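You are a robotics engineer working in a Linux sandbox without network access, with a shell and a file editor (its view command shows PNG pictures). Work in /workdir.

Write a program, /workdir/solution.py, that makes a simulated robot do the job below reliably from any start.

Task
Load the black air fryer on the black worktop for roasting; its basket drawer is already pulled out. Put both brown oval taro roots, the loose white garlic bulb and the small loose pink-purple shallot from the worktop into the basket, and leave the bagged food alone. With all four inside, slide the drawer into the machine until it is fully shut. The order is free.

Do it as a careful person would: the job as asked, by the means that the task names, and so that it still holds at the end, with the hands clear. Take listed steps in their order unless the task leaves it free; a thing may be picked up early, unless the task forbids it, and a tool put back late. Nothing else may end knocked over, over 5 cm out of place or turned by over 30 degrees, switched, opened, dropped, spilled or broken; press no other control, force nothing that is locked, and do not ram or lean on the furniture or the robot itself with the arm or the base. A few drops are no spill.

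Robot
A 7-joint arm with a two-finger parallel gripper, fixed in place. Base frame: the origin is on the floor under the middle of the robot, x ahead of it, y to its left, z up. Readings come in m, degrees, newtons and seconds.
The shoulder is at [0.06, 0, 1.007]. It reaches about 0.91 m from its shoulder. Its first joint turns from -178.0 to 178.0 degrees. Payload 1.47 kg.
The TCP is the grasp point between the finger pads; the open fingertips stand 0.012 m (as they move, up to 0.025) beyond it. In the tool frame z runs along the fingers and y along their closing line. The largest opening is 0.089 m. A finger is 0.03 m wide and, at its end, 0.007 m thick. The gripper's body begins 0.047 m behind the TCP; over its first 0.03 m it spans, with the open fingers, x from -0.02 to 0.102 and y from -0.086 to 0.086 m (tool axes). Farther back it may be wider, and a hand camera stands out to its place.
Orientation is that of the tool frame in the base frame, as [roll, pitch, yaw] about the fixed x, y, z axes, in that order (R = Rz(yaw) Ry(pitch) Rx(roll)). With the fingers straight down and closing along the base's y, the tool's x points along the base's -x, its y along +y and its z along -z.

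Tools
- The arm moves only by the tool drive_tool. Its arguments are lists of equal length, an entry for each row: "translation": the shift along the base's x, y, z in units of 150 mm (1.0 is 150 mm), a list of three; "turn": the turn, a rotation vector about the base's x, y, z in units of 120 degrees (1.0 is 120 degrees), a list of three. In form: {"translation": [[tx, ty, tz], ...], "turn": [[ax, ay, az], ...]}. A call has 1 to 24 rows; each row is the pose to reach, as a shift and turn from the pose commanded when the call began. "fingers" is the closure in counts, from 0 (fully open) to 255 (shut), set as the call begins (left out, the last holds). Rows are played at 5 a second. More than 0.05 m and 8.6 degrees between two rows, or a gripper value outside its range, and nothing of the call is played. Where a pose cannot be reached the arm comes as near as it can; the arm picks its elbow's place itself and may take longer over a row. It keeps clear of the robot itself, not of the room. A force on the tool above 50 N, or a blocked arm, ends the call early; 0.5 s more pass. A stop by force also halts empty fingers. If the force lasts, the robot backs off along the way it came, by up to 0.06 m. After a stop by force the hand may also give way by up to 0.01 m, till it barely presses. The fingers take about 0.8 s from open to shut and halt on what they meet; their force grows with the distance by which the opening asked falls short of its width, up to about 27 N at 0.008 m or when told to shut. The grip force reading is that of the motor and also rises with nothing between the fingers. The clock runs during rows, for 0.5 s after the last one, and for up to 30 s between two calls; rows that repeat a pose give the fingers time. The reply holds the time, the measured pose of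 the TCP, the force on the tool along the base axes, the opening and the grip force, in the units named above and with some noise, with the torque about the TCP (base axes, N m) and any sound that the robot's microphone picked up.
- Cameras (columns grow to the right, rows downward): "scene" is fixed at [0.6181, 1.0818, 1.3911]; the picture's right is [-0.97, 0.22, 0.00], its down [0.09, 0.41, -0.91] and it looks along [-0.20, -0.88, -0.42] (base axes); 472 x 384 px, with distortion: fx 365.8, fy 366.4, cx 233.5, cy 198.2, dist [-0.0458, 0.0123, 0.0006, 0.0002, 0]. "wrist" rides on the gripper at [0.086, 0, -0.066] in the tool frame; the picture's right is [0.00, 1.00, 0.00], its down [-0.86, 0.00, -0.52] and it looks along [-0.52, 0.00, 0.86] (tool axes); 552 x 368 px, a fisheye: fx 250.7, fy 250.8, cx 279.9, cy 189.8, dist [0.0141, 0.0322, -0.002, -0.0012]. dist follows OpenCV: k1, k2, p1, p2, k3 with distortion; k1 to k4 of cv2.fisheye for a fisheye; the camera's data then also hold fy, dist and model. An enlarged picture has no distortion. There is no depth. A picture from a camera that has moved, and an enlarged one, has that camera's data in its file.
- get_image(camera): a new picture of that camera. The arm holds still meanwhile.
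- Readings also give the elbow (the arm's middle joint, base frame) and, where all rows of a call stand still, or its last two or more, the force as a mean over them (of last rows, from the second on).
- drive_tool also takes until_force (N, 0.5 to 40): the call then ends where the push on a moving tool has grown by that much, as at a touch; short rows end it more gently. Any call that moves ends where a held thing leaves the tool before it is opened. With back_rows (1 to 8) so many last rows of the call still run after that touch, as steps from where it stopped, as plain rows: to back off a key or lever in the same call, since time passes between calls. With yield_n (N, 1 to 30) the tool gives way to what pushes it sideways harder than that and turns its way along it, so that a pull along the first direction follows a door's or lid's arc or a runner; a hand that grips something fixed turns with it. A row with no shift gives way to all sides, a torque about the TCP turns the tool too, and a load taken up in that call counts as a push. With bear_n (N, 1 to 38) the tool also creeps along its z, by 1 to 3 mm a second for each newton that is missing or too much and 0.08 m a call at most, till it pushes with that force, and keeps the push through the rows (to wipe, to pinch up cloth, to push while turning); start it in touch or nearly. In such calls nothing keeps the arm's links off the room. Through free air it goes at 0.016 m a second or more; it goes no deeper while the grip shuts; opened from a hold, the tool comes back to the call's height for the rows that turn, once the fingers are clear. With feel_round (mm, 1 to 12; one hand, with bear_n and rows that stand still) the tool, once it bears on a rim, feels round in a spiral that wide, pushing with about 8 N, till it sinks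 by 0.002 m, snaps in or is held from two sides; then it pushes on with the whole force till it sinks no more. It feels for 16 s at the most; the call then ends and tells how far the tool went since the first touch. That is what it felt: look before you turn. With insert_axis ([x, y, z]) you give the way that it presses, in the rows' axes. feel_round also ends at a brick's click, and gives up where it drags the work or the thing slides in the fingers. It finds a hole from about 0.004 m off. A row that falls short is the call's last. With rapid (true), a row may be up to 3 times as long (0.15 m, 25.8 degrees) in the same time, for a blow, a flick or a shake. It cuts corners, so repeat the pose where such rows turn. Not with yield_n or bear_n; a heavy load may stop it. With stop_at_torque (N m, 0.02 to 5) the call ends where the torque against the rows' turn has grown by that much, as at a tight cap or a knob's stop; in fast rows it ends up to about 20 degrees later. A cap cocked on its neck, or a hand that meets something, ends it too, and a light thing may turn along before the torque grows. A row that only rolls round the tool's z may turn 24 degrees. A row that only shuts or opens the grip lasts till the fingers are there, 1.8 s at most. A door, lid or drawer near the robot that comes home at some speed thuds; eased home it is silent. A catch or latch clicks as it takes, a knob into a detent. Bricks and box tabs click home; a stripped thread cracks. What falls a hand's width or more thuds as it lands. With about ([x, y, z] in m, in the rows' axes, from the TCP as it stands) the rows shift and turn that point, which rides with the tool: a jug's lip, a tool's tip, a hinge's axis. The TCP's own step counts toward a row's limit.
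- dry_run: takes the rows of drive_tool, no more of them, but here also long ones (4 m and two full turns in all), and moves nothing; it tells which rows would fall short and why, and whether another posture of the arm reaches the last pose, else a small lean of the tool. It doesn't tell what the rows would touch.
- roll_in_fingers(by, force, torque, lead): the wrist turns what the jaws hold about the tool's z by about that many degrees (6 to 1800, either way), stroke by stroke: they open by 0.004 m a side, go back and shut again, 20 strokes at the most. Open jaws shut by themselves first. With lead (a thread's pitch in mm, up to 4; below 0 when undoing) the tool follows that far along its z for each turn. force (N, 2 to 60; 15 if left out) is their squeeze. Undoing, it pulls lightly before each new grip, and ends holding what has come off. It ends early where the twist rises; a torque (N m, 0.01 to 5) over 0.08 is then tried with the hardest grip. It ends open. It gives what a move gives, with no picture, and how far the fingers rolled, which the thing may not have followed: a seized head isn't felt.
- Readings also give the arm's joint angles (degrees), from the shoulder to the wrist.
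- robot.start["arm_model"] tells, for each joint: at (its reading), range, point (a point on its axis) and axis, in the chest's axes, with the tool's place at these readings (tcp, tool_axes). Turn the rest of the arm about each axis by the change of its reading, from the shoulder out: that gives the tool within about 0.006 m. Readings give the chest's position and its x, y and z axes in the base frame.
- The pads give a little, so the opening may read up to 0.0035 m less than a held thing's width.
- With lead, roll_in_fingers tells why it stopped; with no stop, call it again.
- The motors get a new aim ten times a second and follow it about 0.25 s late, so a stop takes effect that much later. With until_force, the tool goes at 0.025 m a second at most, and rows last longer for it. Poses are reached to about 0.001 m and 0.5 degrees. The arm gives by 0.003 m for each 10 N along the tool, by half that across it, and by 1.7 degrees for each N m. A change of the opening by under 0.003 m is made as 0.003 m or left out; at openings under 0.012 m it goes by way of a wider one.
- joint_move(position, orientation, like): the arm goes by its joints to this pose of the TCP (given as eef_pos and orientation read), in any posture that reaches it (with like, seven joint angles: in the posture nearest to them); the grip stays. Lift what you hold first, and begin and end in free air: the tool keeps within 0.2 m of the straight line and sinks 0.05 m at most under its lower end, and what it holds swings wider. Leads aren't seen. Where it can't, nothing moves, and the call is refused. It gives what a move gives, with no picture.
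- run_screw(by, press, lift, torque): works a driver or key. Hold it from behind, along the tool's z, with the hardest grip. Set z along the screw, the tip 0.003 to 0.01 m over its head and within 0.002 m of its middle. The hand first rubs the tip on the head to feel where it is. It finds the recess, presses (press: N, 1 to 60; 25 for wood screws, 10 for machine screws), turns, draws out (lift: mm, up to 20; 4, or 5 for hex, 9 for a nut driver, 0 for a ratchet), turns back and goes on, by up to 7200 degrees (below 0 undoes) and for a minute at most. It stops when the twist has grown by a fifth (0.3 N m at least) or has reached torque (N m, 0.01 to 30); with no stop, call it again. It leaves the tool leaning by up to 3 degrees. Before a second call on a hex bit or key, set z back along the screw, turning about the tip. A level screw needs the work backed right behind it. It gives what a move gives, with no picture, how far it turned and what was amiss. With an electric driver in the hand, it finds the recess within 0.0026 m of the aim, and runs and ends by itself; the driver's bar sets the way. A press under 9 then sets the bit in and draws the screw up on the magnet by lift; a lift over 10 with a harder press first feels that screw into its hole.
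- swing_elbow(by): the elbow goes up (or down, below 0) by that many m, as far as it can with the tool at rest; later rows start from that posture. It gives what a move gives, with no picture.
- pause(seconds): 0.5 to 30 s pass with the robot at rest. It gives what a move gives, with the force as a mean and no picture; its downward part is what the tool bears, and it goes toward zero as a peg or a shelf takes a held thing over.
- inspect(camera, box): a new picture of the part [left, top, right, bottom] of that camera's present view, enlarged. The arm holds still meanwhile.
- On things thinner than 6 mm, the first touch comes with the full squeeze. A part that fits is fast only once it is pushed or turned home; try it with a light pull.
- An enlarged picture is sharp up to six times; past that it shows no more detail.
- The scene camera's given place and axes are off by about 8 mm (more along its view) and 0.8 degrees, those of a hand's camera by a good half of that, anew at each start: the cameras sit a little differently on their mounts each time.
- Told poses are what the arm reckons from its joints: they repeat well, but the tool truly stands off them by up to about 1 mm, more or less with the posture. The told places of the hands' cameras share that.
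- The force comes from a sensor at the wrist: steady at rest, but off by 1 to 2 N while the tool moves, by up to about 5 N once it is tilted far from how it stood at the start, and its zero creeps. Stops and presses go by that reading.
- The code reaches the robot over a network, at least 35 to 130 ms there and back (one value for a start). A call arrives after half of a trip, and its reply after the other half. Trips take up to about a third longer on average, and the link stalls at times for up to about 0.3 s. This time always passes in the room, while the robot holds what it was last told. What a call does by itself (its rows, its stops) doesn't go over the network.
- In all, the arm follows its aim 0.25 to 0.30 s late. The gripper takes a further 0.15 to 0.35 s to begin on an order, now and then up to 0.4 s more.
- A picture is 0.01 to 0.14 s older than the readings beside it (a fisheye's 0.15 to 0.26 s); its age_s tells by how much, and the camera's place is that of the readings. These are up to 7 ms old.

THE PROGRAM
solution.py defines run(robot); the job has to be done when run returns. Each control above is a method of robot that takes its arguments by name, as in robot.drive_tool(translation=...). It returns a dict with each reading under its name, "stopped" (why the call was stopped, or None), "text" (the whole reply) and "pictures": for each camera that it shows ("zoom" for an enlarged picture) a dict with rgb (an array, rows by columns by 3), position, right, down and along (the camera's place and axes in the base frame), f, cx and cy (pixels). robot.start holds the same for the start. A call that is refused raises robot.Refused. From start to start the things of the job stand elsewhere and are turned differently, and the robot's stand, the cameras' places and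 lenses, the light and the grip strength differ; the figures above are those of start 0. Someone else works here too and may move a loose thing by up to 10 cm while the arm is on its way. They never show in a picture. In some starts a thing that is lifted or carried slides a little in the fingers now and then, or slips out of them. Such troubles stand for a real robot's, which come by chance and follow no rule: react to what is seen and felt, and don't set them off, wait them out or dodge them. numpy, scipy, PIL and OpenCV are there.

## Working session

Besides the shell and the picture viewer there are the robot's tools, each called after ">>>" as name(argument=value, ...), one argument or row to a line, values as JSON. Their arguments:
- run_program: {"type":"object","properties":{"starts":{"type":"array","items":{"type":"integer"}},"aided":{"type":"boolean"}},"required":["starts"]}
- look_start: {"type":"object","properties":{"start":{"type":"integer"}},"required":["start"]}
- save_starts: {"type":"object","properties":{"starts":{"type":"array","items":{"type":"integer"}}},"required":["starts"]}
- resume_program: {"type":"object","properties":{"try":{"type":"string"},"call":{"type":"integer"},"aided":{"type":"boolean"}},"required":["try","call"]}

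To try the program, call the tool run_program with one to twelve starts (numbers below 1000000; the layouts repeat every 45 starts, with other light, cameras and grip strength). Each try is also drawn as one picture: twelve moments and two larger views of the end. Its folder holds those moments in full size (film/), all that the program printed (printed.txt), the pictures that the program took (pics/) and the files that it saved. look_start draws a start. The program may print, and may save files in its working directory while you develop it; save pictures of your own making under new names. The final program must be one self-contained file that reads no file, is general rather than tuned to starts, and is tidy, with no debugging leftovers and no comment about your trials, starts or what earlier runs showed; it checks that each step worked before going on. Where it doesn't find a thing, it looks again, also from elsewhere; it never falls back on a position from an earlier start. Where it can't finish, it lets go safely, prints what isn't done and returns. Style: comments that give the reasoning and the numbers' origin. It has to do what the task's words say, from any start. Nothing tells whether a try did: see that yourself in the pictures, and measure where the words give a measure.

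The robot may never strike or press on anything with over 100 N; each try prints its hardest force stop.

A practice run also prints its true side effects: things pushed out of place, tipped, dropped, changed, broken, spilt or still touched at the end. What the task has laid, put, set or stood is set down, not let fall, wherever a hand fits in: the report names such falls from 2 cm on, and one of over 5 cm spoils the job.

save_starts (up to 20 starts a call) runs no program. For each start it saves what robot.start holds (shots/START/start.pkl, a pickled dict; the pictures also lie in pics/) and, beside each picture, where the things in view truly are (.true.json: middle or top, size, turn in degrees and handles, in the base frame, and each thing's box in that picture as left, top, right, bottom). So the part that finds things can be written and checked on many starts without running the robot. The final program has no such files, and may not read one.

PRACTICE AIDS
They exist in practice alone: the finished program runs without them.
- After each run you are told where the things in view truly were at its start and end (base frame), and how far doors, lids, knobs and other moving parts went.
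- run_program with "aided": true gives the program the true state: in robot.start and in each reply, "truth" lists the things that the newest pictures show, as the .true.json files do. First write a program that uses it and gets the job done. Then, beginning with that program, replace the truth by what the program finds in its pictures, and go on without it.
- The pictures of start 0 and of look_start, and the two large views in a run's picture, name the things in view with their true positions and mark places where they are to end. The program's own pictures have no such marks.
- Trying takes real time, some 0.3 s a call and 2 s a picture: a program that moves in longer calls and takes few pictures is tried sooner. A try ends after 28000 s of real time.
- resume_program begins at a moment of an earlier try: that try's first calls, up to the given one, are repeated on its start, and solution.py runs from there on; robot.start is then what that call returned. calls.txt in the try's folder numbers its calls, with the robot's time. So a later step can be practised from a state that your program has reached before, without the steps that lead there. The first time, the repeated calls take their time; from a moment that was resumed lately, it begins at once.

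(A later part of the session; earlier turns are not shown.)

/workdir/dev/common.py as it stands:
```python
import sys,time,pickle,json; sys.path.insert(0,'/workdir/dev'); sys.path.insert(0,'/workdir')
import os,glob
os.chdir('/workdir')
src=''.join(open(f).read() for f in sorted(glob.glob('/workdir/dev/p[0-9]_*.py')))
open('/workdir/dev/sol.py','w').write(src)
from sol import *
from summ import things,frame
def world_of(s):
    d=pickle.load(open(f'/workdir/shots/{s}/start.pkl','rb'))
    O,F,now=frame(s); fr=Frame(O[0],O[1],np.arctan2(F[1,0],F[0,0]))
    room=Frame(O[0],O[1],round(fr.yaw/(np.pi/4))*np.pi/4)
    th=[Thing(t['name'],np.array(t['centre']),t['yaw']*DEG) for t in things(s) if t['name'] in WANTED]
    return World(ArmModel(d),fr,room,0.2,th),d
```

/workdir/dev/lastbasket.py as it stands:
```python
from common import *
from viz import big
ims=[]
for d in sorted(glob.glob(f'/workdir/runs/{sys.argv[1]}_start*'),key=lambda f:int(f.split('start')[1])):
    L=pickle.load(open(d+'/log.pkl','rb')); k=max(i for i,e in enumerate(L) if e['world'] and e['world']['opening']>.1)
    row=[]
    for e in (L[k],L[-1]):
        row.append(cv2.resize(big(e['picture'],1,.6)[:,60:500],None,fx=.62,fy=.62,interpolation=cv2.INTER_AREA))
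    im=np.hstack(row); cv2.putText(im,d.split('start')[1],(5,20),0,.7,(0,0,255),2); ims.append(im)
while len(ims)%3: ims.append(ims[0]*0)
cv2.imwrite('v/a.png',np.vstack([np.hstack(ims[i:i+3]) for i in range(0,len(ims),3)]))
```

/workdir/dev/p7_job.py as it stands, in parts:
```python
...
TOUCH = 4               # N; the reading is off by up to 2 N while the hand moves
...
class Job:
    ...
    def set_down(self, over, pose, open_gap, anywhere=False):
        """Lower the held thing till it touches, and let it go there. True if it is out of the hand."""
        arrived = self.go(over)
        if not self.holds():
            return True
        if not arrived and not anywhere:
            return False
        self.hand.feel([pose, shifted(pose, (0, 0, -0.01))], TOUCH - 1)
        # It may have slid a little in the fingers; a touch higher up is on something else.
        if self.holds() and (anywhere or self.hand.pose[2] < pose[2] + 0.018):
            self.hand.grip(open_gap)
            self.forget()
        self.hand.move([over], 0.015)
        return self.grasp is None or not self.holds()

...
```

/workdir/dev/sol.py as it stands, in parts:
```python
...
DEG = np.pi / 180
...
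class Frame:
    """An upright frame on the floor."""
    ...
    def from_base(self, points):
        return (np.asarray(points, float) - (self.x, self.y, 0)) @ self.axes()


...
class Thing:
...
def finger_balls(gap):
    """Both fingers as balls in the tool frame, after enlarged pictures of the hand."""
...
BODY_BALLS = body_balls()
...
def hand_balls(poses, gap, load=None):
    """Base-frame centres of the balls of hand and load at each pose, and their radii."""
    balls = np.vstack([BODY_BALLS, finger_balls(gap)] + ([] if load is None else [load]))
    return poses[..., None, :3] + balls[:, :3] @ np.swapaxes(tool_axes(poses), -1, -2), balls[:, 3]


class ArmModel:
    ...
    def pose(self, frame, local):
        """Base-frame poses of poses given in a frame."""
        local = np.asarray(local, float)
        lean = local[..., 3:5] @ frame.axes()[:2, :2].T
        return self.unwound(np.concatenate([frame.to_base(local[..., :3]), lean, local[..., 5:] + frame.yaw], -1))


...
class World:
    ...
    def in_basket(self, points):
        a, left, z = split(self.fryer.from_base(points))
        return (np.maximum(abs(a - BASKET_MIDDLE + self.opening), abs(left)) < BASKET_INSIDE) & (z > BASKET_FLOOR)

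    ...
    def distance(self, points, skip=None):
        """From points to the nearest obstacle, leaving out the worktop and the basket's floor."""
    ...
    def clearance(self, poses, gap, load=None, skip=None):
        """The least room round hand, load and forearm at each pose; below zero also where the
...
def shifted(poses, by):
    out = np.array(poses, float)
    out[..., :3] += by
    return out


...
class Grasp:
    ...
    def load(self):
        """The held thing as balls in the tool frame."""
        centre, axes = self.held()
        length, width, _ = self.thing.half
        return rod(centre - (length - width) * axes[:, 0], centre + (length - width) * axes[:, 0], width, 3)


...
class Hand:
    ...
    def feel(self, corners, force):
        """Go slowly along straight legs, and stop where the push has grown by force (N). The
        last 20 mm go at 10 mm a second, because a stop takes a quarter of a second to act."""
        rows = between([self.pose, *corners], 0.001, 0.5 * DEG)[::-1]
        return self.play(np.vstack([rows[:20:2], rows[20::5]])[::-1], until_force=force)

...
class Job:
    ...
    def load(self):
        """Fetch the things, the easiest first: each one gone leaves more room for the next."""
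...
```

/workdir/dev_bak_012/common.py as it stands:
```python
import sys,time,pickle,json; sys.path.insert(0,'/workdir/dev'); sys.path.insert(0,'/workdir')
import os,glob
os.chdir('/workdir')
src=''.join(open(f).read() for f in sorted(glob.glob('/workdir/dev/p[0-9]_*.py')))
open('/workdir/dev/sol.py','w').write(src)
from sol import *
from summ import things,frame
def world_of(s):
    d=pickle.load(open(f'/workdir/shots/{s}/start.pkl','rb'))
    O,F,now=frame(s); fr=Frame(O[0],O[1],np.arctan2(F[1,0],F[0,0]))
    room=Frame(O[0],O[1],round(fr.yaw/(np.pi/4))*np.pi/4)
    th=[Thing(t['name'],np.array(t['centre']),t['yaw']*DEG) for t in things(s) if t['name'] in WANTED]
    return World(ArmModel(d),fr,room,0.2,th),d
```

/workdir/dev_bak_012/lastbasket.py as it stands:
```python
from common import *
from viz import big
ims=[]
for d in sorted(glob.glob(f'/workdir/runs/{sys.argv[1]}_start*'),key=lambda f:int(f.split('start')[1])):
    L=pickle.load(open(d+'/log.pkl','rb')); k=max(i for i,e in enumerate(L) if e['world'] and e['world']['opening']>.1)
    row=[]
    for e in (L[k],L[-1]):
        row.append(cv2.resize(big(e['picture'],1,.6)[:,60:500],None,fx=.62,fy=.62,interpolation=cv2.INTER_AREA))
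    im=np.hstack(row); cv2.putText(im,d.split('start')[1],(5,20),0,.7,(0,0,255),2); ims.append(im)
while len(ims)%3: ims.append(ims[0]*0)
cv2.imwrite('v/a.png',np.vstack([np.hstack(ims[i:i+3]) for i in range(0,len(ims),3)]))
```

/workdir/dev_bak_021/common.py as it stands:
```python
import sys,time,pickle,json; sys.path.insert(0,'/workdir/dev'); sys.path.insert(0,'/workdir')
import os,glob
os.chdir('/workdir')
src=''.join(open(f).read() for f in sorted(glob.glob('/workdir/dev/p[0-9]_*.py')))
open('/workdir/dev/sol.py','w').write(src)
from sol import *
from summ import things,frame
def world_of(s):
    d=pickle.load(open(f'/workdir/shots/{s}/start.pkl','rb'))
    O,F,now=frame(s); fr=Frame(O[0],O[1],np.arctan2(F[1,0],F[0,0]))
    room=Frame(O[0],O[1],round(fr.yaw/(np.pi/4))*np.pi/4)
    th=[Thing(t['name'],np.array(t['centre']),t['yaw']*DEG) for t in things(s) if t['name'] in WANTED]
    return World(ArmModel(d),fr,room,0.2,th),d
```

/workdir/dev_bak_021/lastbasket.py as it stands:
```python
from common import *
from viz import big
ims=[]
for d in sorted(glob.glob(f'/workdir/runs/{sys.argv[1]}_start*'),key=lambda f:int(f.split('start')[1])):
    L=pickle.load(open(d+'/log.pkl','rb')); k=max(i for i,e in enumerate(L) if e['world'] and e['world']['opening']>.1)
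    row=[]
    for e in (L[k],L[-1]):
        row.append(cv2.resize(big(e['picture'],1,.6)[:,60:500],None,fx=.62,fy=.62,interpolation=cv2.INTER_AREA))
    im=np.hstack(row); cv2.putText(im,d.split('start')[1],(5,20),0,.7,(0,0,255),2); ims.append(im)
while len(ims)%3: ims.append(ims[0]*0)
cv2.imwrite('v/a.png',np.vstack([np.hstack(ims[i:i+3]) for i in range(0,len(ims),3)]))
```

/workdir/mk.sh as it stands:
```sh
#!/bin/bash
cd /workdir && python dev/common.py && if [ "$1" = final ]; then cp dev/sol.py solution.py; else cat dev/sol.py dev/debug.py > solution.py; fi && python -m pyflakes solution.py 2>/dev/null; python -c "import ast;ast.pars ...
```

View /workdir/v/a.png

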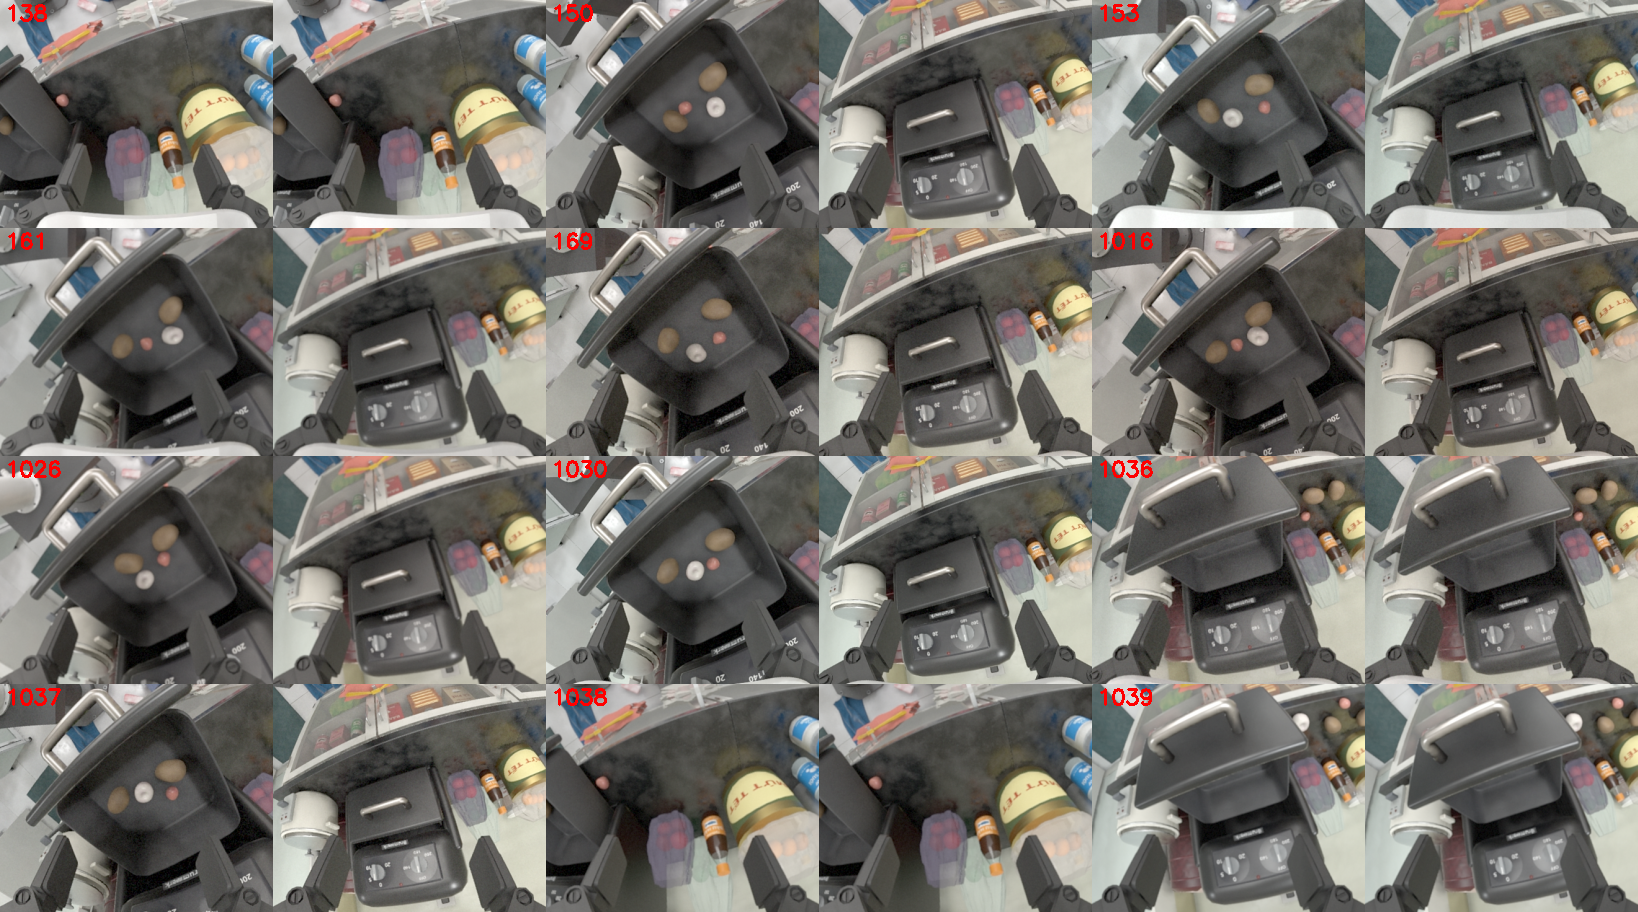

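>>> run_program(
  starts=[450003,450026,450001,450004,450036,450017,450019,450020,450021,450027,450028,450030],
)

```text
start 450003: the program ran to its end; ended at 252 s after 122 calls; force stops 0; side effects: none; picture: runs/022_start450003/film.png
truly, at the start (base frame, m): taro root middle [0.52, 0.33, 0.841], turned -90.0 degrees; air fryer basket top [0.54, 0.09, 0.848], turned -90.0 degrees; taro root middle [0.539, 0.427, 0.841], turned 155.0 degrees; garlic bulb middle [0.591, 0.334, 0.837], turned 136.0 degrees; shallot middle [0.547, 0.232, 0.833], turned -144.0 degrees; air fryer drawer middle [0.458, 0.09, 0.911], slid to 0.2 (shut 0.0, open 0.2); air fryer timer dial middle [0.587, 0.038, 1.103], turned to 0.0 degrees (shut 0.0, open 240.0); air fryer heat dial middle [0.587, 0.142, 1.103], turned to 0.0 degrees (shut 0.0, open 230.0)
truly, at the end (base frame, m): taro root middle [0.722, 0.026, 0.869], turned 121.0 degrees; air fryer drawer middle [0.658, 0.09, 0.911], slid to 0.0 (shut 0.0, open 0.2); air fryer heat dial middle [0.588, 0.142, 1.103], turned to 0.0 degrees (shut 0.0, open 230.0); air fryer timer dial middle [0.587, 0.038, 1.103], turned to 0.0 degrees (shut 0.0, open 240.0); air fryer middle [0.749, 0.09, 1.01], turned -90.0 degrees
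truly, parts that move: air fryer drawer slides from 0 (shut) to 200 (open) mm: 200 at the start, -0 to 200 on the way, 0 at the end; air fryer timer dial turns from 0 (shut) to 240 (open) degrees: 0 at the start, 0 to 0 on the way, 0 at the end; air fryer heat dial turns from 0 (shut) to 230 (open) degrees: 0 at the start, 0 to 0 on the way, 0 at the end; rice cooker lever slides from 0 (shut) to 16 (open) mm: -0 at the start, -0 to -0 on the way, -0 at the end
Done: the four things are in the basket and the drawer is shut.

start 450026: the program ran to its end; ended at 244 s after 123 calls; force stops 0; side effects: none; picture: runs/022_start450026/film.png
truly, at the start (base frame, m): taro root middle [0.144, 0.632, 0.841], turned 142.0 degrees; air fryer basket top [0.318, 0.446, 0.848], turned -45.0 degrees; taro root middle [0.085, 0.735, 0.841], turned -2.0 degrees; garlic bulb middle [0.205, 0.672, 0.837], turned -45.0 degrees; shallot middle [0.192, 0.532, 0.833], turned -100.0 degrees; air fryer drawer middle [0.26, 0.388, 0.911], slid to 0.2 (shut 0.0, open 0.2); air fryer timer dial middle [0.388, 0.442, 1.103], turned to 0.0 degrees (shut 0.0, open 240.0); air fryer heat dial middle [0.315, 0.516, 1.103], turned to 0.0 degrees (shut 0.0, open 230.0); rice cooker lid middle [0.571, 0.271, 1.004], turned -45.0 degrees; rice cooker lever middle [0.482, 0.182, 0.891], slid to -0.0 (shut 0.0, open 0.016); rice cooker pot middle [0.571, 0.271, 0.923], turned -45.0 degrees; rice cooker middle [0.566, 0.267, 0.895], turned -45.0 degrees; air fryer middle [0.465, 0.593, 1.01], turned -45.0 degrees; rice cooker plug middle [0.726, 0.299, 1.02], turned -135.0 degrees
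truly, at the end (base frame, m): air fryer drawer middle [0.401, 0.529, 0.911], slid to 0.0 (shut 0.0, open 0.2); air fryer heat dial middle [0.315, 0.516, 1.103], turned to 0.0 degrees (shut 0.0, open 230.0); air fryer timer dial middle [0.388, 0.442, 1.103], turned to 0.0 degrees (shut 0.0, open 240.0); air fryer middle [0.465, 0.593, 1.01], turned -45.0 degrees
truly, parts that move: air fryer drawer slides from 0 (shut) to 200 (open) mm: 200 at the start, -0 to 200 on the way, 0 at the end; air fryer timer dial turns from 0 (shut) to 240 (open) degrees: 0 at the start, 0 to 0 on the way, 0 at the end; air fryer heat dial turns from 0 (shut) to 230 (open) degrees: 0 at the start, 0 to 0 on the way, 0 at the end; rice cooker lever slides from 0 (shut) to 16 (open) mm: -0 at the start, -0 to -0 on the way, -0 at the end
Done: the four things are in the basket and the drawer is shut.

start 450001: the program ran to its end; ended at 257 s after 125 calls; force stops 0; side effects: none; picture: runs/022_start450001/film.png
truly, at the start (base frame, m): taro root middle [0.066, 0.641, 0.841], turned -46.0 degrees; air fryer basket top [0.247, 0.446, 0.848], turned -45.0 degrees; taro root middle [0.012, 0.694, 0.841], turned 47.0 degrees; garlic bulb middle [0.109, 0.535, 0.837], turned -48.0 degrees; shallot middle [0.133, 0.692, 0.833], turned -172.0 degrees; air fryer drawer middle [0.189, 0.388, 0.911], slid to 0.2 (shut 0.0, open 0.2); air fryer heat dial middle [0.244, 0.516, 1.103], turned to 0.0 degrees (shut 0.0, open 230.0); air fryer timer dial middle [0.318, 0.442, 1.103], turned to 0.0 degrees (shut 0.0, open 240.0)
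truly, at the end (base frame, m): air fryer drawer middle [0.331, 0.529, 0.911], slid to 0.0 (shut 0.0, open 0.2); air fryer heat dial middle [0.244, 0.516, 1.103], turned to 0.0 degrees (shut 0.0, open 230.0); air fryer timer dial middle [0.318, 0.442, 1.103], turned to 0.0 degrees (shut 0.0, open 240.0); air fryer middle [0.395, 0.593, 1.01], turned -45.0 degrees
truly, parts that move: air fryer drawer slides from 0 (shut) to 200 (open) mm: 200 at the start, -0 to 200 on the way, 0 at the end; air fryer heat dial turns from 0 (shut) to 230 (open) degrees: 0 at the start, 0 to 0 on the way, 0 at the end; air fryer timer dial turns from 0 (shut) to 240 (open) degrees: 0 at the start, 0 to 0 on the way, 0 at the end; rice cooker lever slides from 0 (shut) to 16 (open) mm: -0 at the start, -0 to -0 on the way, -0 at the end
Done: the four things are in the basket and the drawer is shut.

start 450004: the program ran to its end; ended at 245 s after 123 calls; force stops 0; side effects: none; picture: runs/022_start450004/film.png
truly, at the start (base frame, m): taro root middle [0.074, 0.656, 0.841], turned 97.0 degrees; air fryer basket top [0.283, 0.41, 0.848], turned -45.0 degrees; taro root middle [-0.016, 0.743, 0.841], turned 17.0 degrees; garlic bulb middle [0.12, 0.551, 0.837], turned -103.0 degrees; shallot middle [0.006, 0.632, 0.833], turned -45.0 degrees; air fryer drawer middle [0.225, 0.352, 0.911], slid to 0.2 (shut 0.0, open 0.2); air fryer heat dial middle [0.28, 0.48, 1.103], turned to 0.0 degrees (shut 0.0, open 230.0); air fryer timer dial middle [0.353, 0.407, 1.103], turned to 0.0 degrees (shut 0.0, open 240.0); market bag middle [0.196, 0.503, 1.665], turned -45.0 degrees; air fryer middle [0.43, 0.558, 1.01], turned -45.0 degrees
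truly, at the end (base frame, m): air fryer drawer middle [0.366, 0.494, 0.911], slid to 0.0 (shut 0.0, open 0.2); air fryer heat dial middle [0.28, 0.48, 1.103], turned to 0.0 degrees (shut 0.0, open 230.0); air fryer timer dial middle [0.353, 0.407, 1.103], turned to 0.0 degrees (shut 0.0, open 240.0); air fryer middle [0.43, 0.558, 1.01], turned -45.0 degrees
truly, parts that move: air fryer drawer slides from 0 (shut) to 200 (open) mm: 200 at the start, -0 to 200 on the way, 0 at the end; air fryer heat dial turns from 0 (shut) to 230 (open) degrees: 0 at the start, 0 to 0 on the way, 0 at the end; air fryer timer dial turns from 0 (shut) to 240 (open) degrees: 0 at the start, 0 to 0 on the way, 0 at the end; rice cooker lever slides from 0 (shut) to 16 (open) mm: -0 at the start, -0 to -0 on the way, -0 at the end
Done: the four things are in the basket and the drawer is shut.

start 450036: the program ran to its end; ended at 279 s after 136 calls; force stops 0; side effects: none; picture: runs/022_start450036/film.png
truly, at the start (base frame, m): taro root middle [0.45, 0.323, 0.841], turned -72.0 degrees; air fryer basket top [0.488, 0.143, 0.848], turned -92.0 degrees; taro root middle [0.473, 0.556, 0.841], turned -161.0 degrees; garlic bulb middle [0.423, 0.407, 0.837], turned -45.0 degrees; shallot middle [0.499, 0.477, 0.833], turned -8.0 degrees; air fryer drawer middle [0.406, 0.146, 0.911], slid to 0.1488 (shut 0.0, open 0.2); air fryer timer dial middle [0.483, 0.091, 1.103], turned to 0.0 degrees (shut 0.0, open 240.0); air fryer heat dial middle [0.486, 0.195, 1.103], turned to 0.0 degrees (shut 0.0, open 230.0); market bag middle [0.444, 0.267, 1.665], turned -90.0 degrees; air fryer middle [0.645, 0.138, 1.01], turned -92.0 degrees; rice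 cooker lid middle [0.495, -0.162, 1.004], turned -90.0 degrees
truly, at the end (base frame, m): air fryer drawer middle [0.555, 0.141, 0.911], slid to 0.0 (shut 0.0, open 0.2); air fryer heat dial middle [0.486, 0.195, 1.103], turned to 0.0 degrees (shut 0.0, open 230.0); air fryer timer dial middle [0.483, 0.091, 1.103], turned to 0.0 degrees (shut 0.0, open 240.0); air fryer middle [0.645, 0.138, 1.01], turned -92.0 degrees
truly, parts that move: air fryer drawer slides from 0 (shut) to 200 (open) mm: 148.8 at the start, -0 to 200 on the way, 0 at the end; air fryer timer dial turns from 0 (shut) to 240 (open) degrees: 0 at the start, 0 to 0 on the way, 0 at the end; air fryer heat dial turns from 0 (shut) to 230 (open) degrees: 0 at the start, 0 to 0 on the way, 0 at the end; rice cooker lever slides from 0 (shut) to 16 (open) mm: -0 at the start, -0 to -0 on the way, -0 at the end
Done: the four things are in the basket and the drawer is shut.

start 450017: the program ran to its end; ended at 263 s after 134 calls; force stops 0; side effects: none; picture: runs/022_start450017/film.png
truly, at the start (base frame, m): taro root middle [0.568, 0.449, 0.841], turned -116.0 degrees; air fryer basket top [0.498, 0.147, 0.848], turned -92.0 degrees; taro root middle [0.473, 0.479, 0.841], turned 98.0 degrees; garlic bulb middle [0.543, 0.362, 0.837], turned 120.0 degrees; shallot middle [0.493, 0.594, 0.833], turned 18.0 degrees; air fryer drawer middle [0.416, 0.149, 0.911], slid to 0.1908 (shut 0.0, open 0.2); air fryer heat dial middle [0.538, 0.198, 1.103], turned to 0.0 degrees (shut 0.0, open 230.0); air fryer timer dial middle [0.535, 0.094, 1.103], turned to 0.0 degrees (shut 0.0, open 240.0); market bag middle [0.494, 0.267, 1.665], turned -90.0 degrees
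truly, at the end (base frame, m): taro root middle [0.671, 0.09, 0.869], turned 123.0 degrees; air fryer drawer middle [0.607, 0.143, 0.911], slid to 0.0 (shut 0.0, open 0.2); air fryer heat dial middle [0.538, 0.198, 1.103], turned to 0.0 degrees (shut 0.0, open 230.0); air fryer timer dial middle [0.535, 0.094, 1.103], turned to 0.0 degrees (shut 0.0, open 240.0); air fryer middle [0.697, 0.141, 1.01], turned -92.0 degrees
truly, parts that move: air fryer drawer slides from 0 (shut) to 200 (open) mm: 190.8 at the start, -0 to 200 on the way, 0 at the end; air fryer heat dial turns from 0 (shut) to 230 (open) degrees: 0 at the start, 0 to 0 on the way, 0 at the end; air fryer timer dial turns from 0 (shut) to 240 (open) degrees: 0 at the start, 0 to 0 on the way, 0 at the end; rice cooker lever slides from 0 (shut) to 16 (open) mm: -0 at the start, -0 to -0 on the way, -0 at the end
Done: the four things are in the basket and the drawer is shut.

start 450019: the program ran to its end; ended at 256 s after 124 calls; force stops 0; side effects: none; picture: runs/022_start450019/film.png
truly, at the start (base frame, m): taro root middle [0.459, 0.353, 0.841], turned -10.0 degrees; taro root middle [0.504, 0.475, 0.841], turned 24.0 degrees; garlic bulb middle [0.541, 0.344, 0.837], turned -180.0 degrees; shallot middle [0.454, 0.603, 0.833], turned -7.0 degrees; air fryer drawer middle [0.416, 0.09, 0.911], slid to 0.1919 (shut 0.0, open 0.2)
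truly, at the end (base frame, m): air fryer drawer middle [0.608, 0.09, 0.911], slid to 0.0 (shut 0.0, open 0.2); air fryer heat dial middle [0.537, 0.142, 1.103], turned to 0.0 degrees (shut 0.0, open 230.0); air fryer timer dial middle [0.537, 0.038, 1.103], turned to 0.0 degrees (shut 0.0, open 240.0); air fryer middle [0.699, 0.09, 1.01], turned -90.0 degrees
truly, parts that move: air fryer drawer slides from 0 (shut) to 200 (open) mm: 191.9 at the start, -0 to 191.9 on the way, 0 at the end; air fryer heat dial turns from 0 (shut) to 230 (open) degrees: 0 at the start, 0 to 0 on the way, 0 at the end; air fryer timer dial turns from 0 (shut) to 240 (open) degrees: 0 at the start, 0 to 0 on the way, 0 at the end; rice cooker lever slides from 0 (shut) to 16 (open) mm: -0 at the start, -0 to -0 on the way, -0 at the end
Done: the four things are in the basket and the drawer is shut.

start 450020: the program ran to its end; ended at 242 s after 124 calls; force stops 0; side effects: none; picture: runs/022_start450020/film.png
truly, at the start (base frame, m): taro root middle [0.668, -0.105, 0.841], turned -62.0 degrees; taro root middle [0.781, 0.049, 0.841], turned -167.0 degrees; garlic bulb middle [0.647, -0.193, 0.837], turned -39.0 degrees; shallot middle [0.733, -0.015, 0.833], turned 88.0 degrees; air fryer drawer middle [0.388, -0.26, 0.911], slid to 0.2 (shut 0.0, open 0.2)
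truly, at the end (base frame, m): air fryer drawer middle [0.529, -0.402, 0.911], slid to 0.0 (shut 0.0, open 0.2); air fryer heat dial middle [0.516, -0.315, 1.103], turned to 0.0 degrees (shut 0.0, open 230.0); air fryer timer dial middle [0.442, -0.388, 1.103], turned to 0.0 degrees (shut 0.0, open 240.0); air fryer middle [0.593, -0.466, 1.01], turned -135.0 degrees
truly, parts that move: air fryer drawer slides from 0 (shut) to 200 (open) mm: 200 at the start, -0 to 200 on the way, 0 at the end; air fryer heat dial turns from 0 (shut) to 230 (open) degrees: 0 at the start, 0 to 0 on the way, 0 at the end; air fryer timer dial turns from 0 (shut) to 240 (open) degrees: 0 at the start, 0 to 0 on the way, 0 at the end; rice cooker lever slides from 0 (shut) to 16 (open) mm: -0 at the start, -0 to -0 on the way, -0 at the end
Done: the four things are in the basket and the drawer is shut.

start 450021: the program ran to its end; ended at 286 s after 135 calls; force stops 0; side effects: none; picture: runs/022_start450021/film.png
truly, at the start (base frame, m): taro root middle [0.466, 0.364, 0.841], turned -179.0 degrees; air fryer basket top [0.502, 0.09, 0.848], turned -90.0 degrees; taro root middle [0.517, 0.471, 0.841], turned -152.0 degrees; garlic bulb middle [0.536, 0.309, 0.837], turned 84.0 degrees; shallot middle [0.534, 0.394, 0.833], turned 121.0 degrees; air fryer drawer middle [0.42, 0.09, 0.911], slid to 0.1884 (shut 0.0, open 0.2); air fryer heat dial middle [0.537, 0.142, 1.103], turned to 0.0 degrees (shut 0.0, open 230.0); market bag middle [0.494, 0.217, 1.665], turned -90.0 degrees; air fryer timer dial middle [0.537, 0.038, 1.103], turned to 0.0 degrees (shut 0.0, open 240.0)
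truly, at the end (base frame, m): air fryer drawer middle [0.608, 0.09, 0.911], slid to 0.0 (shut 0.0, open 0.2); air fryer heat dial middle [0.538, 0.142, 1.103], turned to 0.0 degrees (shut 0.0, open 230.0); air fryer timer dial middle [0.538, 0.038, 1.103], turned to 0.0 degrees (shut 0.0, open 240.0); air fryer middle [0.699, 0.09, 1.01], turned -90.0 degrees
truly, parts that move: air fryer drawer slides from 0 (shut) to 200 (open) mm: 188.4 at the start, -0 to 200 on the way, 0 at the end; air fryer heat dial turns from 0 (shut) to 230 (open) degrees: 0 at the start, 0 to 0 on the way, 0 at the end; air fryer timer dial turns from 0 (shut) to 240 (open) degrees: 0 at the start, 0 to 0 on the way, 0 at the end; rice cooker lever slides from 0 (shut) to 16 (open) mm: -0 at the start, -0 to -0 on the way, -0 at the end
Done: the four things are in the basket and the drawer is shut.

start 450027: the program ran to its end; ended at 246 s after 124 calls; force stops 0; side effects: none; picture: runs/022_start450027/film.png
truly, at the start (base frame, m): taro root middle [0.179, 0.596, 0.841], turned -121.0 degrees; air fryer basket top [0.318, 0.445, 0.848], turned -45.0 degrees; taro root middle [0.075, 0.689, 0.841], turned 131.0 degrees; garlic bulb middle [0.216, 0.702, 0.837], turned 137.0 degrees; shallot middle [0.008, 0.776, 0.833], turned 32.0 degrees; air fryer drawer middle [0.26, 0.387, 0.911], slid to 0.2 (shut 0.0, open 0.2); air fryer heat dial middle [0.315, 0.516, 1.103], turned to 0.0 degrees (shut 0.0, open 230.0); air fryer timer dial middle [0.389, 0.442, 1.103], turned to 0.0 degrees (shut 0.0, open 240.0); market bag middle [0.231, 0.538, 1.665], turned -45.0 degrees
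truly, at the end (base frame, m): air fryer drawer middle [0.402, 0.529, 0.911], slid to 0.0 (shut 0.0, open 0.2); air fryer heat dial middle [0.315, 0.516, 1.103], turned to 0.0 degrees (shut 0.0, open 230.0); air fryer timer dial middle [0.389, 0.442, 1.103], turned to 0.0 degrees (shut 0.0, open 240.0); air fryer middle [0.466, 0.593, 1.01], turned -45.0 degrees
truly, parts that move: air fryer drawer slides from 0 (shut) to 200 (open) mm: 200 at the start, -0 to 200 on the way, 0 at the end; air fryer heat dial turns from 0 (shut) to 230 (open) degrees: 0 at the start, 0 to 0 on the way, 0 at the end; air fryer timer dial turns from 0 (shut) to 240 (open) degrees: 0 at the start, 0 to 0 on the way, 0 at the end; rice cooker lever slides from 0 (shut) to 16 (open) mm: -0 at the start, -0 to -0 on the way, -0 at the end
Done: the four things are in the basket and the drawer is shut.

start 450028: the program ran to its end; ended at 265 s after 131 calls; force stops 0; side effects: none; picture: runs/022_start450028/film.png
truly, at the start (base frame, m): taro root middle [0.494, 0.334, 0.841], turned -8.0 degrees; air fryer basket top [0.495, 0.144, 0.848], turned -91.0 degrees; taro root middle [0.498, 0.479, 0.841], turned 153.0 degrees; garlic bulb middle [0.595, 0.441, 0.837], turned -113.0 degrees; shallot middle [0.468, 0.576, 0.833], turned 33.0 degrees; air fryer drawer middle [0.413, 0.146, 0.911], slid to 0.1941 (shut 0.0, open 0.2); air fryer heat dial middle [0.538, 0.195, 1.103], turned to 0.0 degrees (shut 0.0, open 230.0); air fryer timer dial middle [0.536, 0.091, 1.103], turned to 0.0 degrees (shut 0.0, open 240.0); air fryer middle [0.698, 0.14, 1.01], turned -91.0 degrees; market bag middle [0.494, 0.267, 1.665], turned -90.0 degrees; bag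 of dried chillies middle [0.69, 0.379, 0.915], turned -90.0 degrees
truly, at the end (base frame, m): air fryer drawer middle [0.607, 0.142, 0.911], slid to 0.0 (shut 0.0, open 0.2); air fryer heat dial middle [0.538, 0.195, 1.103], turned to 0.0 degrees (shut 0.0, open 230.0); air fryer timer dial middle [0.536, 0.091, 1.103], turned to 0.0 degrees (shut 0.0, open 240.0); air fryer middle [0.698, 0.14, 1.01], turned -91.0 degrees
truly, parts that move: air fryer drawer slides from 0 (shut) to 200 (open) mm: 194.1 at the start, -0 to 194.1 on the way, 0 at the end; air fryer heat dial turns from 0 (shut) to 230 (open) degrees: 0 at the start, 0 to 0 on the way, 0 at the end; air fryer timer dial turns from 0 (shut) to 240 (open) degrees: 0 at the start, 0 to 0 on the way, 0 at the end; rice cooker lever slides from 0 (shut) to 16 (open) mm: -0 at the start, -0 to -0 on the way, -0 at the end
Done: the four things are in the basket and the drawer is shut.

start 450030: the program ran to its end; ended at 298 s after 137 calls; force stops 0; side effects: none; picture: runs/022_start450030/film.png
truly, at the start (base frame, m): taro root middle [0.468, 0.308, 0.841], turned -128.0 degrees; air fryer basket top [0.506, 0.09, 0.848], turned -90.0 degrees; taro root middle [0.498, 0.585, 0.841], turned 103.0 degrees; garlic bulb middle [0.583, 0.339, 0.837], turned 90.0 degrees; shallot middle [0.546, 0.408, 0.833], turned 38.0 degrees; air fryer drawer middle [0.424, 0.09, 0.911], slid to 0.184 (shut 0.0, open 0.2); air fryer timer dial middle [0.537, 0.038, 1.103], turned to 0.0 degrees (shut 0.0, open 240.0); air fryer heat dial middle [0.537, 0.142, 1.103], turned to 0.0 degrees (shut 0.0, open 230.0); market bag middle [0.494, 0.217, 1.665], turned -90.0 degrees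; rice cooker lid middle [0.545, -0.212, 1.004], turned -90.0 degrees
truly, at the end (base frame, m): air fryer drawer middle [0.608, 0.09, 0.911], slid to 0.0 (shut 0.0, open 0.2); air fryer heat dial middle [0.537, 0.142, 1.103], turned to 0.0 degrees (shut 0.0, open 230.0); air fryer timer dial middle [0.537, 0.038, 1.103], turned to 0.0 degrees (shut 0.0, open 240.0); air fryer middle [0.699, 0.09, 1.01], turned -90.0 degrees
truly, parts that move: air fryer drawer slides from 0 (shut) to 200 (open) mm: 184 at the start, -0 to 200 on the way, 0 at the end; air fryer timer dial turns from 0 (shut) to 240 (open) degrees: 0 at the start, 0 to 0 on the way, 0 at the end; air fryer heat dial turns from 0 (shut) to 230 (open) degrees: 0 at the start, 0 to 0 on the way, 0 at the end; rice cooker lever slides from 0 (shut) to 16 (open) mm: -0 at the start, -0 to -0 on the way, -0 at the end
Done: the four things are in the basket and the drawer is shut.
```

```bash
cd /workdir; export OMP_NUM_THREADS=1; python dev/brief.py 022 | cut -c1-230; python dev/lastbasket.py 022
```

```text
== 022_start450001
match 0.85 off 29 survey [252.2 452.   44.2] 0.2; 
  44 t room 23/20 lean 1 mv 4 gap 0.0456 touch+1 put 
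  90 t room 60/63 lean 1 mv 0 gap 0.0444 touch+1 put 
  152 g room 16/16 lean 20 mv 2 gap 0.0456 touch-1 put 
  198 s room 16/16 lean 17 mv 2 gap 0.0276 touch-1 put 
  click -22 push_home True 0 shut 1.7347e-17 257
== 022_start450003
match 0.84 off 37 survey [547.8  88.4  -0.4] 0.2; 
  44 t room 19/18 lean 0 mv 2 gap 0.045 touch+2 put 
  90 g room 16/17 lean 6 mv 2 gap 0.045 touch-1 put 
  135 t room 60/59 lean 1 mv 2 gap 0.0456 touch+0 put 
  191 s room 6/8 lean 21 mv 0 gap 0.0301 touch+0 put 
  click -25 push_home True 0 shut 0 252
== 022_start450004
match 0.82 off 32 survey [286.6 416.4  45.4] 0.197; 
  44 g room 32/31 lean 0 mv 2 gap 0.0473 touch+0 put 
  89 s room 16/16 lean 0 mv 1 gap 0.0276 touch-4 put 
  134 t room 34/34 lean 0 mv 0 gap 0.0455 touch-1 put 
  182 t room 44/40 lean 9 mv 1 gap 0.0439 
    ![206] short {'until_force': 3} at [-38. 51. 892. -10. -17. 44.] goal [-35. 54. 869. -10. -17. 44.] F [-0.5, -0.1, 0.4] gap 0.0439 stopped in row 10: touch [] put 
  click -25 push_home True 0 shut 0 244
== 022_start450017
match 0.73 off 4 survey [493.7 147.3  -1.2] 0.188; 
    ![43] short {'until_force': 4} at [-116. 0. 1005. 0. 0. 130.] goal [-134. 0. 1005. 0. 0. 130.] F [1.2, 0.4, 0.1] gap 0.0 stopped in row 8: touch [] draw_out 0.2 [493.7 147.3] 
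  59 t room 29/27 lean 0 mv 0 gap 0.0444 touch+1 put 
  105 t room 16/16 lean 10 mv 3 gap 0.0439 touch+3 put 
  162 g room 16/17 lean 14 mv 1 gap 0.046 touch-2 put 
  203 s room 61/63 lean 6 mv 0 gap 0.0276 touch+1 put 
  click -22 push_home True 0 shut 0 263
== 022_start450019
match 0.60 off 29 survey [500.7  89.8  -0.6] 0.195; 
  45 t room 52/55 lean 0 mv 1 gap 0.0456 touch+0 put 
  92 g room 17/16 lean 7 mv 3 gap 0.044 touch-2 put 
  135 t room 61/61 lean 0 mv 1 gap 0.0445 touch+1 put 
  193 s room 47/37 lean 5 mv 1 gap 0.0269 touch-2 put 
  click -29 push_home True 0.0027 shut 0 256
== 022_start450020
match 0.83 off 27 survey [ 450.2 -327.1  -44.6] 0.2; 
  43 g room 16/17 lean 5 mv 1 gap 0.0432 touch-3 put 
  87 s room 29/29 lean 0 mv 0 gap 0.0276 touch-3 put 
  130 t room 59/60 lean 0 mv 1 gap 0.0456 touch+1 put 
  180 t room 16/17 lean 9 mv 3 gap 0.0461 touch+1 put 
  click -24 push_home True 0 shut 0 242
== 022_start450021
match 0.82 off 34 survey [499.4  91.4   0. ] 0.189; 
    ![49] short {'until_force': 4} at [-120. -0. 1005. 0. 0. 130.] goal [-134. -0. 1005. 0. 0. 130.] F [1.0, 0.2, -0.3] gap 0.0 stopped in row 10: touch [] draw_out 0.2 [498.4  91.4] 
  67 g room 16/16 lean 5 mv 1 gap 0.0448 touch+2 put 
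  112 t room 37/40 lean 0 mv 2 gap 0.0456 touch+1 put 
  175 s room 23/23 lean 0 mv 0 gap 0.0272 touch-4 put 
  220 t room 50/50 lean 1 mv 1 gap 0.0445 touch+1 put 
  click -25 push_home True 0 shut 1.7347e-17 286
== 022_start450026
match 0.75 off 26 survey [324.1 450.5  45.5] 0.2; 
  44 t room 31/32 lean 8 mv 2 gap 0.0446 touch+1 put 
  89 g room 17/16 lean 16 mv 2 gap 0.0449 touch-1 put 
  132 t room 28/22 lean 1 mv 3 gap 0.0465 touch+1 put 
  186 s room 16/16 lean 22 mv 2 gap 0.0297 touch+0 put 
  click -22 push_home True 0 shut 0 244
== 022_start450027
match 0.65 off 14 survey [324.2 453.4  45.1] 0.2; 
  44 t room 65/64 lean 1 mv 2 gap 0.0445 touch+1 put 
  89 t room 17/17 lean 12 mv 1 gap 0.0435 touch+2 put 
  139 g room 16/16 lean 20 mv 2 gap 0.0464 touch-2 put 
  184 s room 43/45 lean 16 mv 2 gap 0.0319 touch-3 put 
  click -24 push_home True 0 shut 0 246
== 022_start450028
tight9 match 0.81 off 45 match 0.79 off 1 survey [496.9 144.6  -1.7] 0.196; 
  58 t room 53/51 lean 0 mv 1 gap 0.0448 touch+1 put 
  106 g room 16/16 lean 8 mv 1 gap 0.046 touch-2 put 
  153 s room 38/49 lean 3 mv 2 gap 0.0279 touch-1 put 
  202 t room 16/16 lean 20 mv 1 gap 0.0441 touch+4 put 
  click -25 push_home True 0 shut 0 265
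== 022_start450030
match 0.67 off 17 survey [498.4  89.2  -0.7] 0.186; 
    ![49] short {'until_force': 4} at [-119. 1. 1005. -0. -0. 130.] goal [-134. -0. 1005. 0. 0. 130.] F [1.5, 0.0, -0.6] gap 0.0 stopped in row 10: touch [] draw_out 0.2 [496.4  89.3] 
  67 t room 37/30 lean 0 mv 3 gap 0.0461 touch+2 put 
  116 t room 21/20 lean 7 mv 1 gap 0.0441 touch+2 put 
  177 s room 17/25 lean 4 mv 1 gap 0.0284 touch-3 put 
  222 g room 16/16 lean 16 mv 2 gap 0.0461 touch+1 put 
  click -24 push_home True 0 shut 0 298
== 022_start450036
match 0.78 off 10 survey [445.  143.5  -1.9] 0.15; 
    ![49] short {'until_force': 4} at [-119. -0. 1004. 0. 0. 130.] goal [-134. -0. 1005. 0. 0. 130.] F [1.2, 0.4, -0.6] gap 0.0 stopped in row 6: touch [] draw_out 0.2 [444.  143.6] 
  66 g room 40/39 lean 0 mv 1 gap 0.042 touch-3 put 
  112 s room 21/21 lean 0 mv 1 gap 0.0277 touch-3 put 
  157 t room 32/32 lean 0 mv 0 gap 0.0445 touch+0 put 
  219 t room 17/16 lean 10 mv 1 gap 0.0459 touch+1 put 
  click -24 push_home True 0 shut 0 279
```

View /workdir/v/a.png

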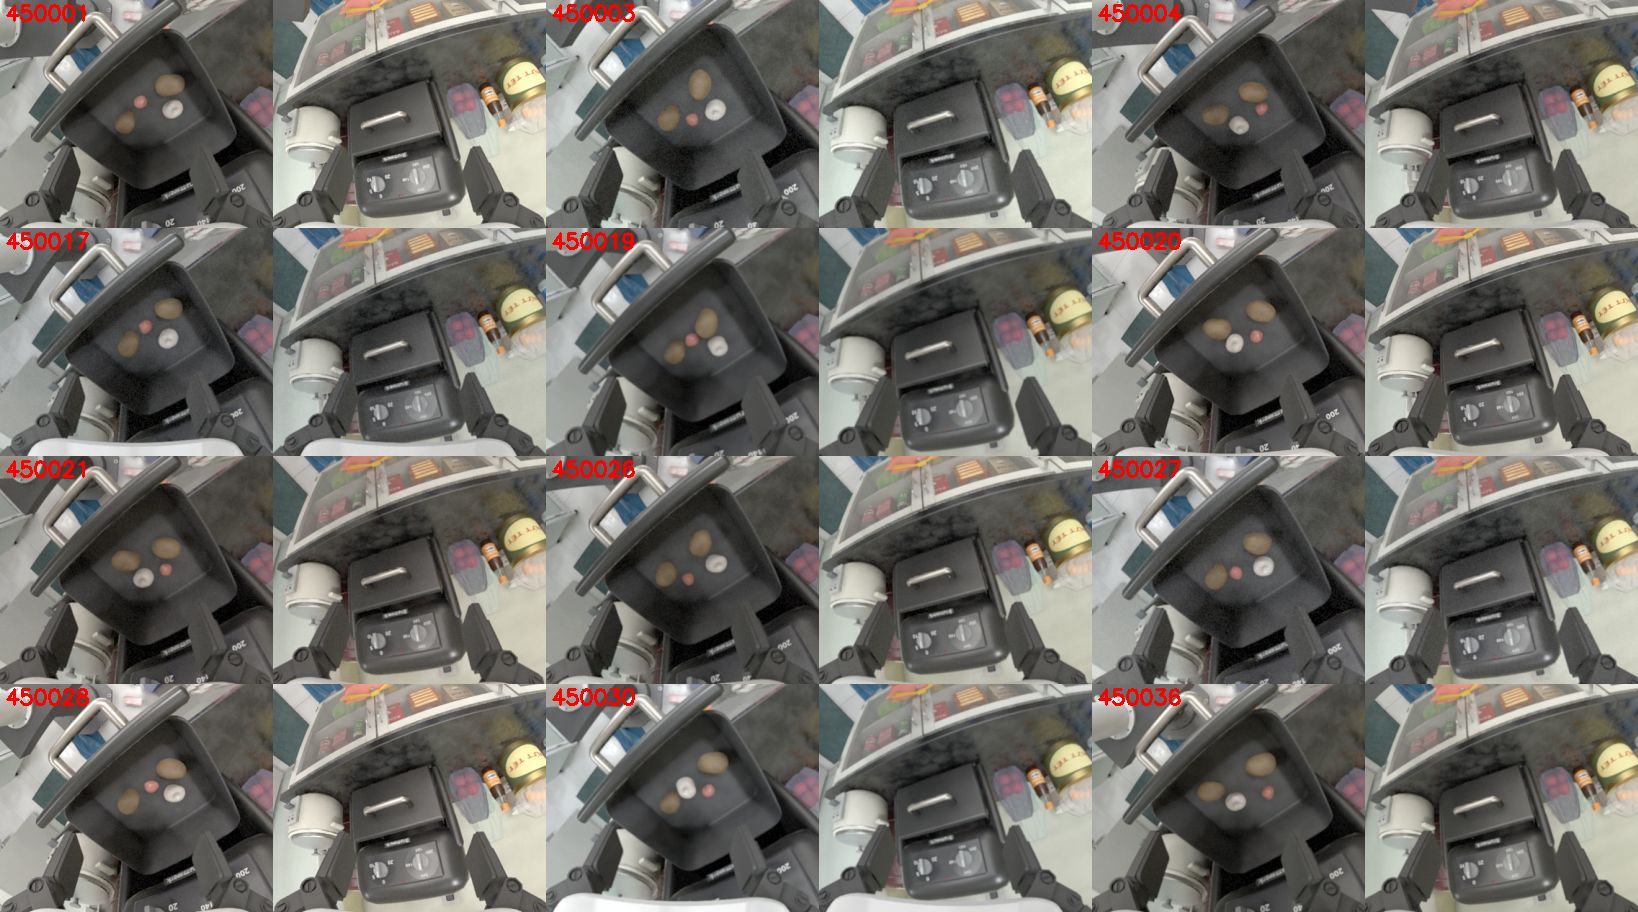

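```bash
cd /workdir; export OMP_NUM_THREADS=1; tail -12 runs/022_start450004/debug.txt | cut -c1-200; grep -n "20[0-9]\.[0-9] s" runs/022_start450004/calls.txt; python - <<'E'
import sys; sys.path.insert(0,'dev')
from common import *
np.set_printoptions(suppress=True,precision=1,linewidth=200)
W,d=world_of(4); L=pickle.load(open('runs/022_start450004/log.pkl','rb'))
w=[e['world'] for e in L if e['world'] and e['t']<206][-1]; B=Frame(*w['fryer'])
q=np.array([-.038,.051,.892,-10*DEG,-17*DEG,44*DEG]); p=W.arm.pose(B,q)
W.things=[Thing(*t) for t in w['things'] if W.in_basket(t[1])]
c,r=hand_balls(p,.0439); dist=W.distance(c)-r; balls=np.vstack([BODY_BALLS,finger_balls(.0439)])
for i in np.argsort(dist)[:6]: print(round(dist[i]*1e3,1),balls[i]*1e3,W.fryer.from_base(c[i])*1e3)
print([(t.kind,W.fryer.from_base(t.centre)*1e3) for t in W.things], W.clearance(p[None],.0439)*1e3)
w=[e['world'] for e in L if e['world'] and e['t']>206][0]; print([(t[0],W.fryer.from_base(t[1])*1e3) for t in w['things']])
E
```

```text
[172]   view15 tB(300,357) sB(278,458) gB(326,413) t(-17,742) open 0.200
[176]   view16 t(-19,743) tB(300,357) sB(278,458) gB(326,413) open 0.200
[182]   view17 t(-18,743) tB(300,357) sB(278,458) gB(326,413) open 0.200
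[182] aim taro root room0 44 room 40 width 46 pose [ 18. 445. 850.  -6.  -7. 143.] moved [0.7 0.5]
[192] take True gap 0.0439
[206]   short {'until_force': 3} at [-38.  51. 892. -10. -17.  44.] goal [-35.  54. 869. -10. -17.  44.] F [-0.5, -0.1, 0.4] gap 0.0439 stopped in row 10: touch  []
[211] set_down True [-35.  54. 879. -10. -17.  44.] {}
[220]   view18 tB(238,432) tB(300,357) sB(278,458) gB(326,413) open 0.200
[237]   short {'until_force': 12} at [-25.   0. 960. -15.   0. 130.] goal [ -8.  -0. 960. -15.  -0. 130.] F [-1.1, -1.5, 0.4] gap 0.0 stopped in row 14: touch click []
[239] push_home True 0
[244] shut 0
[244] end
104:104 203.9 s drive_tool
105:105 206.5 s drive_tool
106:106 207.3 s drive_tool
107:107 208.5 s drive_tool
18.9 [ -26.  -38. -140.   12.] [-107.3   21.5 1018.8]
20.2 [  0.  -66.4 -49.5   8. ] [-94.3  84.8 944.6]
20.2 [  0.  -66.4 -49.5   8. ] [-94.3  84.8 944.6]
20.3 [ -23.2  -38.  -123.8   12. ] [-102.7   28.1 1004.4]
21.4 [-50.  -11.  -96.5   6. ] [-97.3  -0.3 967.6]
22.3 [-50. -11. -81.   6.] [-94.7   4.2 953. ]
[('taro root', array([-32.8, -49.5, 869. ])), ('shallot', array([ 22.8,  38. , 861. ])), ('garlic bulb', array([ 24.7, -28.4, 865. ]))] [18.9]
[('taro root', array([-32.8, -49.5, 869. ])), ('shallot', array([ 22.8,  38. , 861. ])), ('garlic bulb', array([ 24.7, -28.4, 865. ]))]
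```

```bash
cd /workdir; export OMP_NUM_THREADS=1; python - <<'E'
p='dev/p7_job.py'; s=open(p).read()
old='''        self.hand.feel([pose, shifted(pose, (0, 0, -0.01))], TOUCH - 1)
'''
new='''        for _ in range(2):      # so light a touch may be noise; one that comes early has to come twice
            self.hand.feel([pose, shifted(pose, (0, 0, -0.01))], TOUCH - 1)
            if self.hand.pose[2] < pose[2] + 0.006:
                break
'''
assert old in s; s=s.replace(old,new); open(p,'w').write(s)
E
cat dev/faults.py; cat dev/moved.py | head -30
```

```text
# ===== practice only: faults of my own making, to exercise the recovery code =====
_F = {}
_play0 = Hand.play
def _fplay(h, rows, **o):
    j = _J[0]
    if 'rng' not in _F: _F.update(rng=np.random.default_rng(int(abs(h.robot.start['eef_pos'][0]*1e4+h.robot.start['pictures']['scene']['f']*10))), takes=0, seen=None, plan=None)
    rng = _F['rng']
    if j.grasp is not None and 'fingers' not in o:
        if _F['seen'] is not j.grasp:
            _F['seen'] = j.grasp; _F['takes'] += 1; _F['call'] = 0
            _F['plan'] = {1: rng.choice([0, 1]), 3: 1}.get(_F['takes'])
        else: _F['call'] += 1
        if _F['plan'] == _F['call']:
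            k = max(1, int(len(rows) * rng.uniform(.3, 1)))
            _play0(h, rows[:k], **o); _play0(h, h.pose[None], fingers=int(255 * (1 - min(h.gap + .014, FULL_GAP) / FULL_GAP)))
            _p('FAULT drop', j.grasp.thing.kind, _loc(h.pose)); h.reading['stopped'] = 'emulated'
            return False
    return _play0(h, rows, **o)
Hand.play = _fplay
_plan_grasp0 = plan_grasp
_look0 = Job.look_round
def _flook(j):
    _look0(j); _F['looks'] = _F.get('looks', 0) + 1
    if _F['looks'] == 2:
        for t in j.world.loose():
            for _ in range(50):
                c = t.centre + np.r_[_F['rng'].uniform(-.07, .07, 2), 0]
                if j.world.on_worktop(c) and j.world.distance(c[None], t)[0] > .04: t.centre = c; break
        _p('FAULT belief', _things(j.world))
Job.look_round = _flook
_run1 = run
def run(robot):
    _F.clear(); _run1(robot)
from common import *
for d in sorted(glob.glob(f'/workdir/runs/{sys.argv[1]}_start*'),key=lambda f:int(f.split('start')[1])):
    s=int(d.split('start')[1]); L=pickle.load(open(d+'/log.pkl','rb')); T=[t for t in things(s%45) if t['name'] in WANTED]
    worst=0;n=0
    for e in L:
        w=e['world']
        if not w: continue
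        for k,c,h in w['things']:
            if c[2]<0.85:
                dd=min([np.linalg.norm(np.array(t['centre'])[:2]-c[:2]) for t in T if t['name']==k] or [-1]); worst=max(worst,dd)
    print(s,round(worst*1000),end='; ')
print()
```

```bash
cd /workdir; export OMP_NUM_THREADS=1; grep -n "has to come twice" dev/p7_job.py; python dev/moved.py 022; ./mk.sh && cat dev/faults.py >> solution.py; tail -3 solution.py
```

```text
233:        for _ in range(2):      # so light a touch may be noise; one that comes early has to come twice
450001 8; 450003 4; 450004 4; 450017 4; 450019 5; 450020 3; 450021 4; 450026 4; 450027 4; 450028 6; 450030 6; 450036 4; 
1413 solution.py
_run1 = run
def run(robot):
    _F.clear(); _run1(robot)
```

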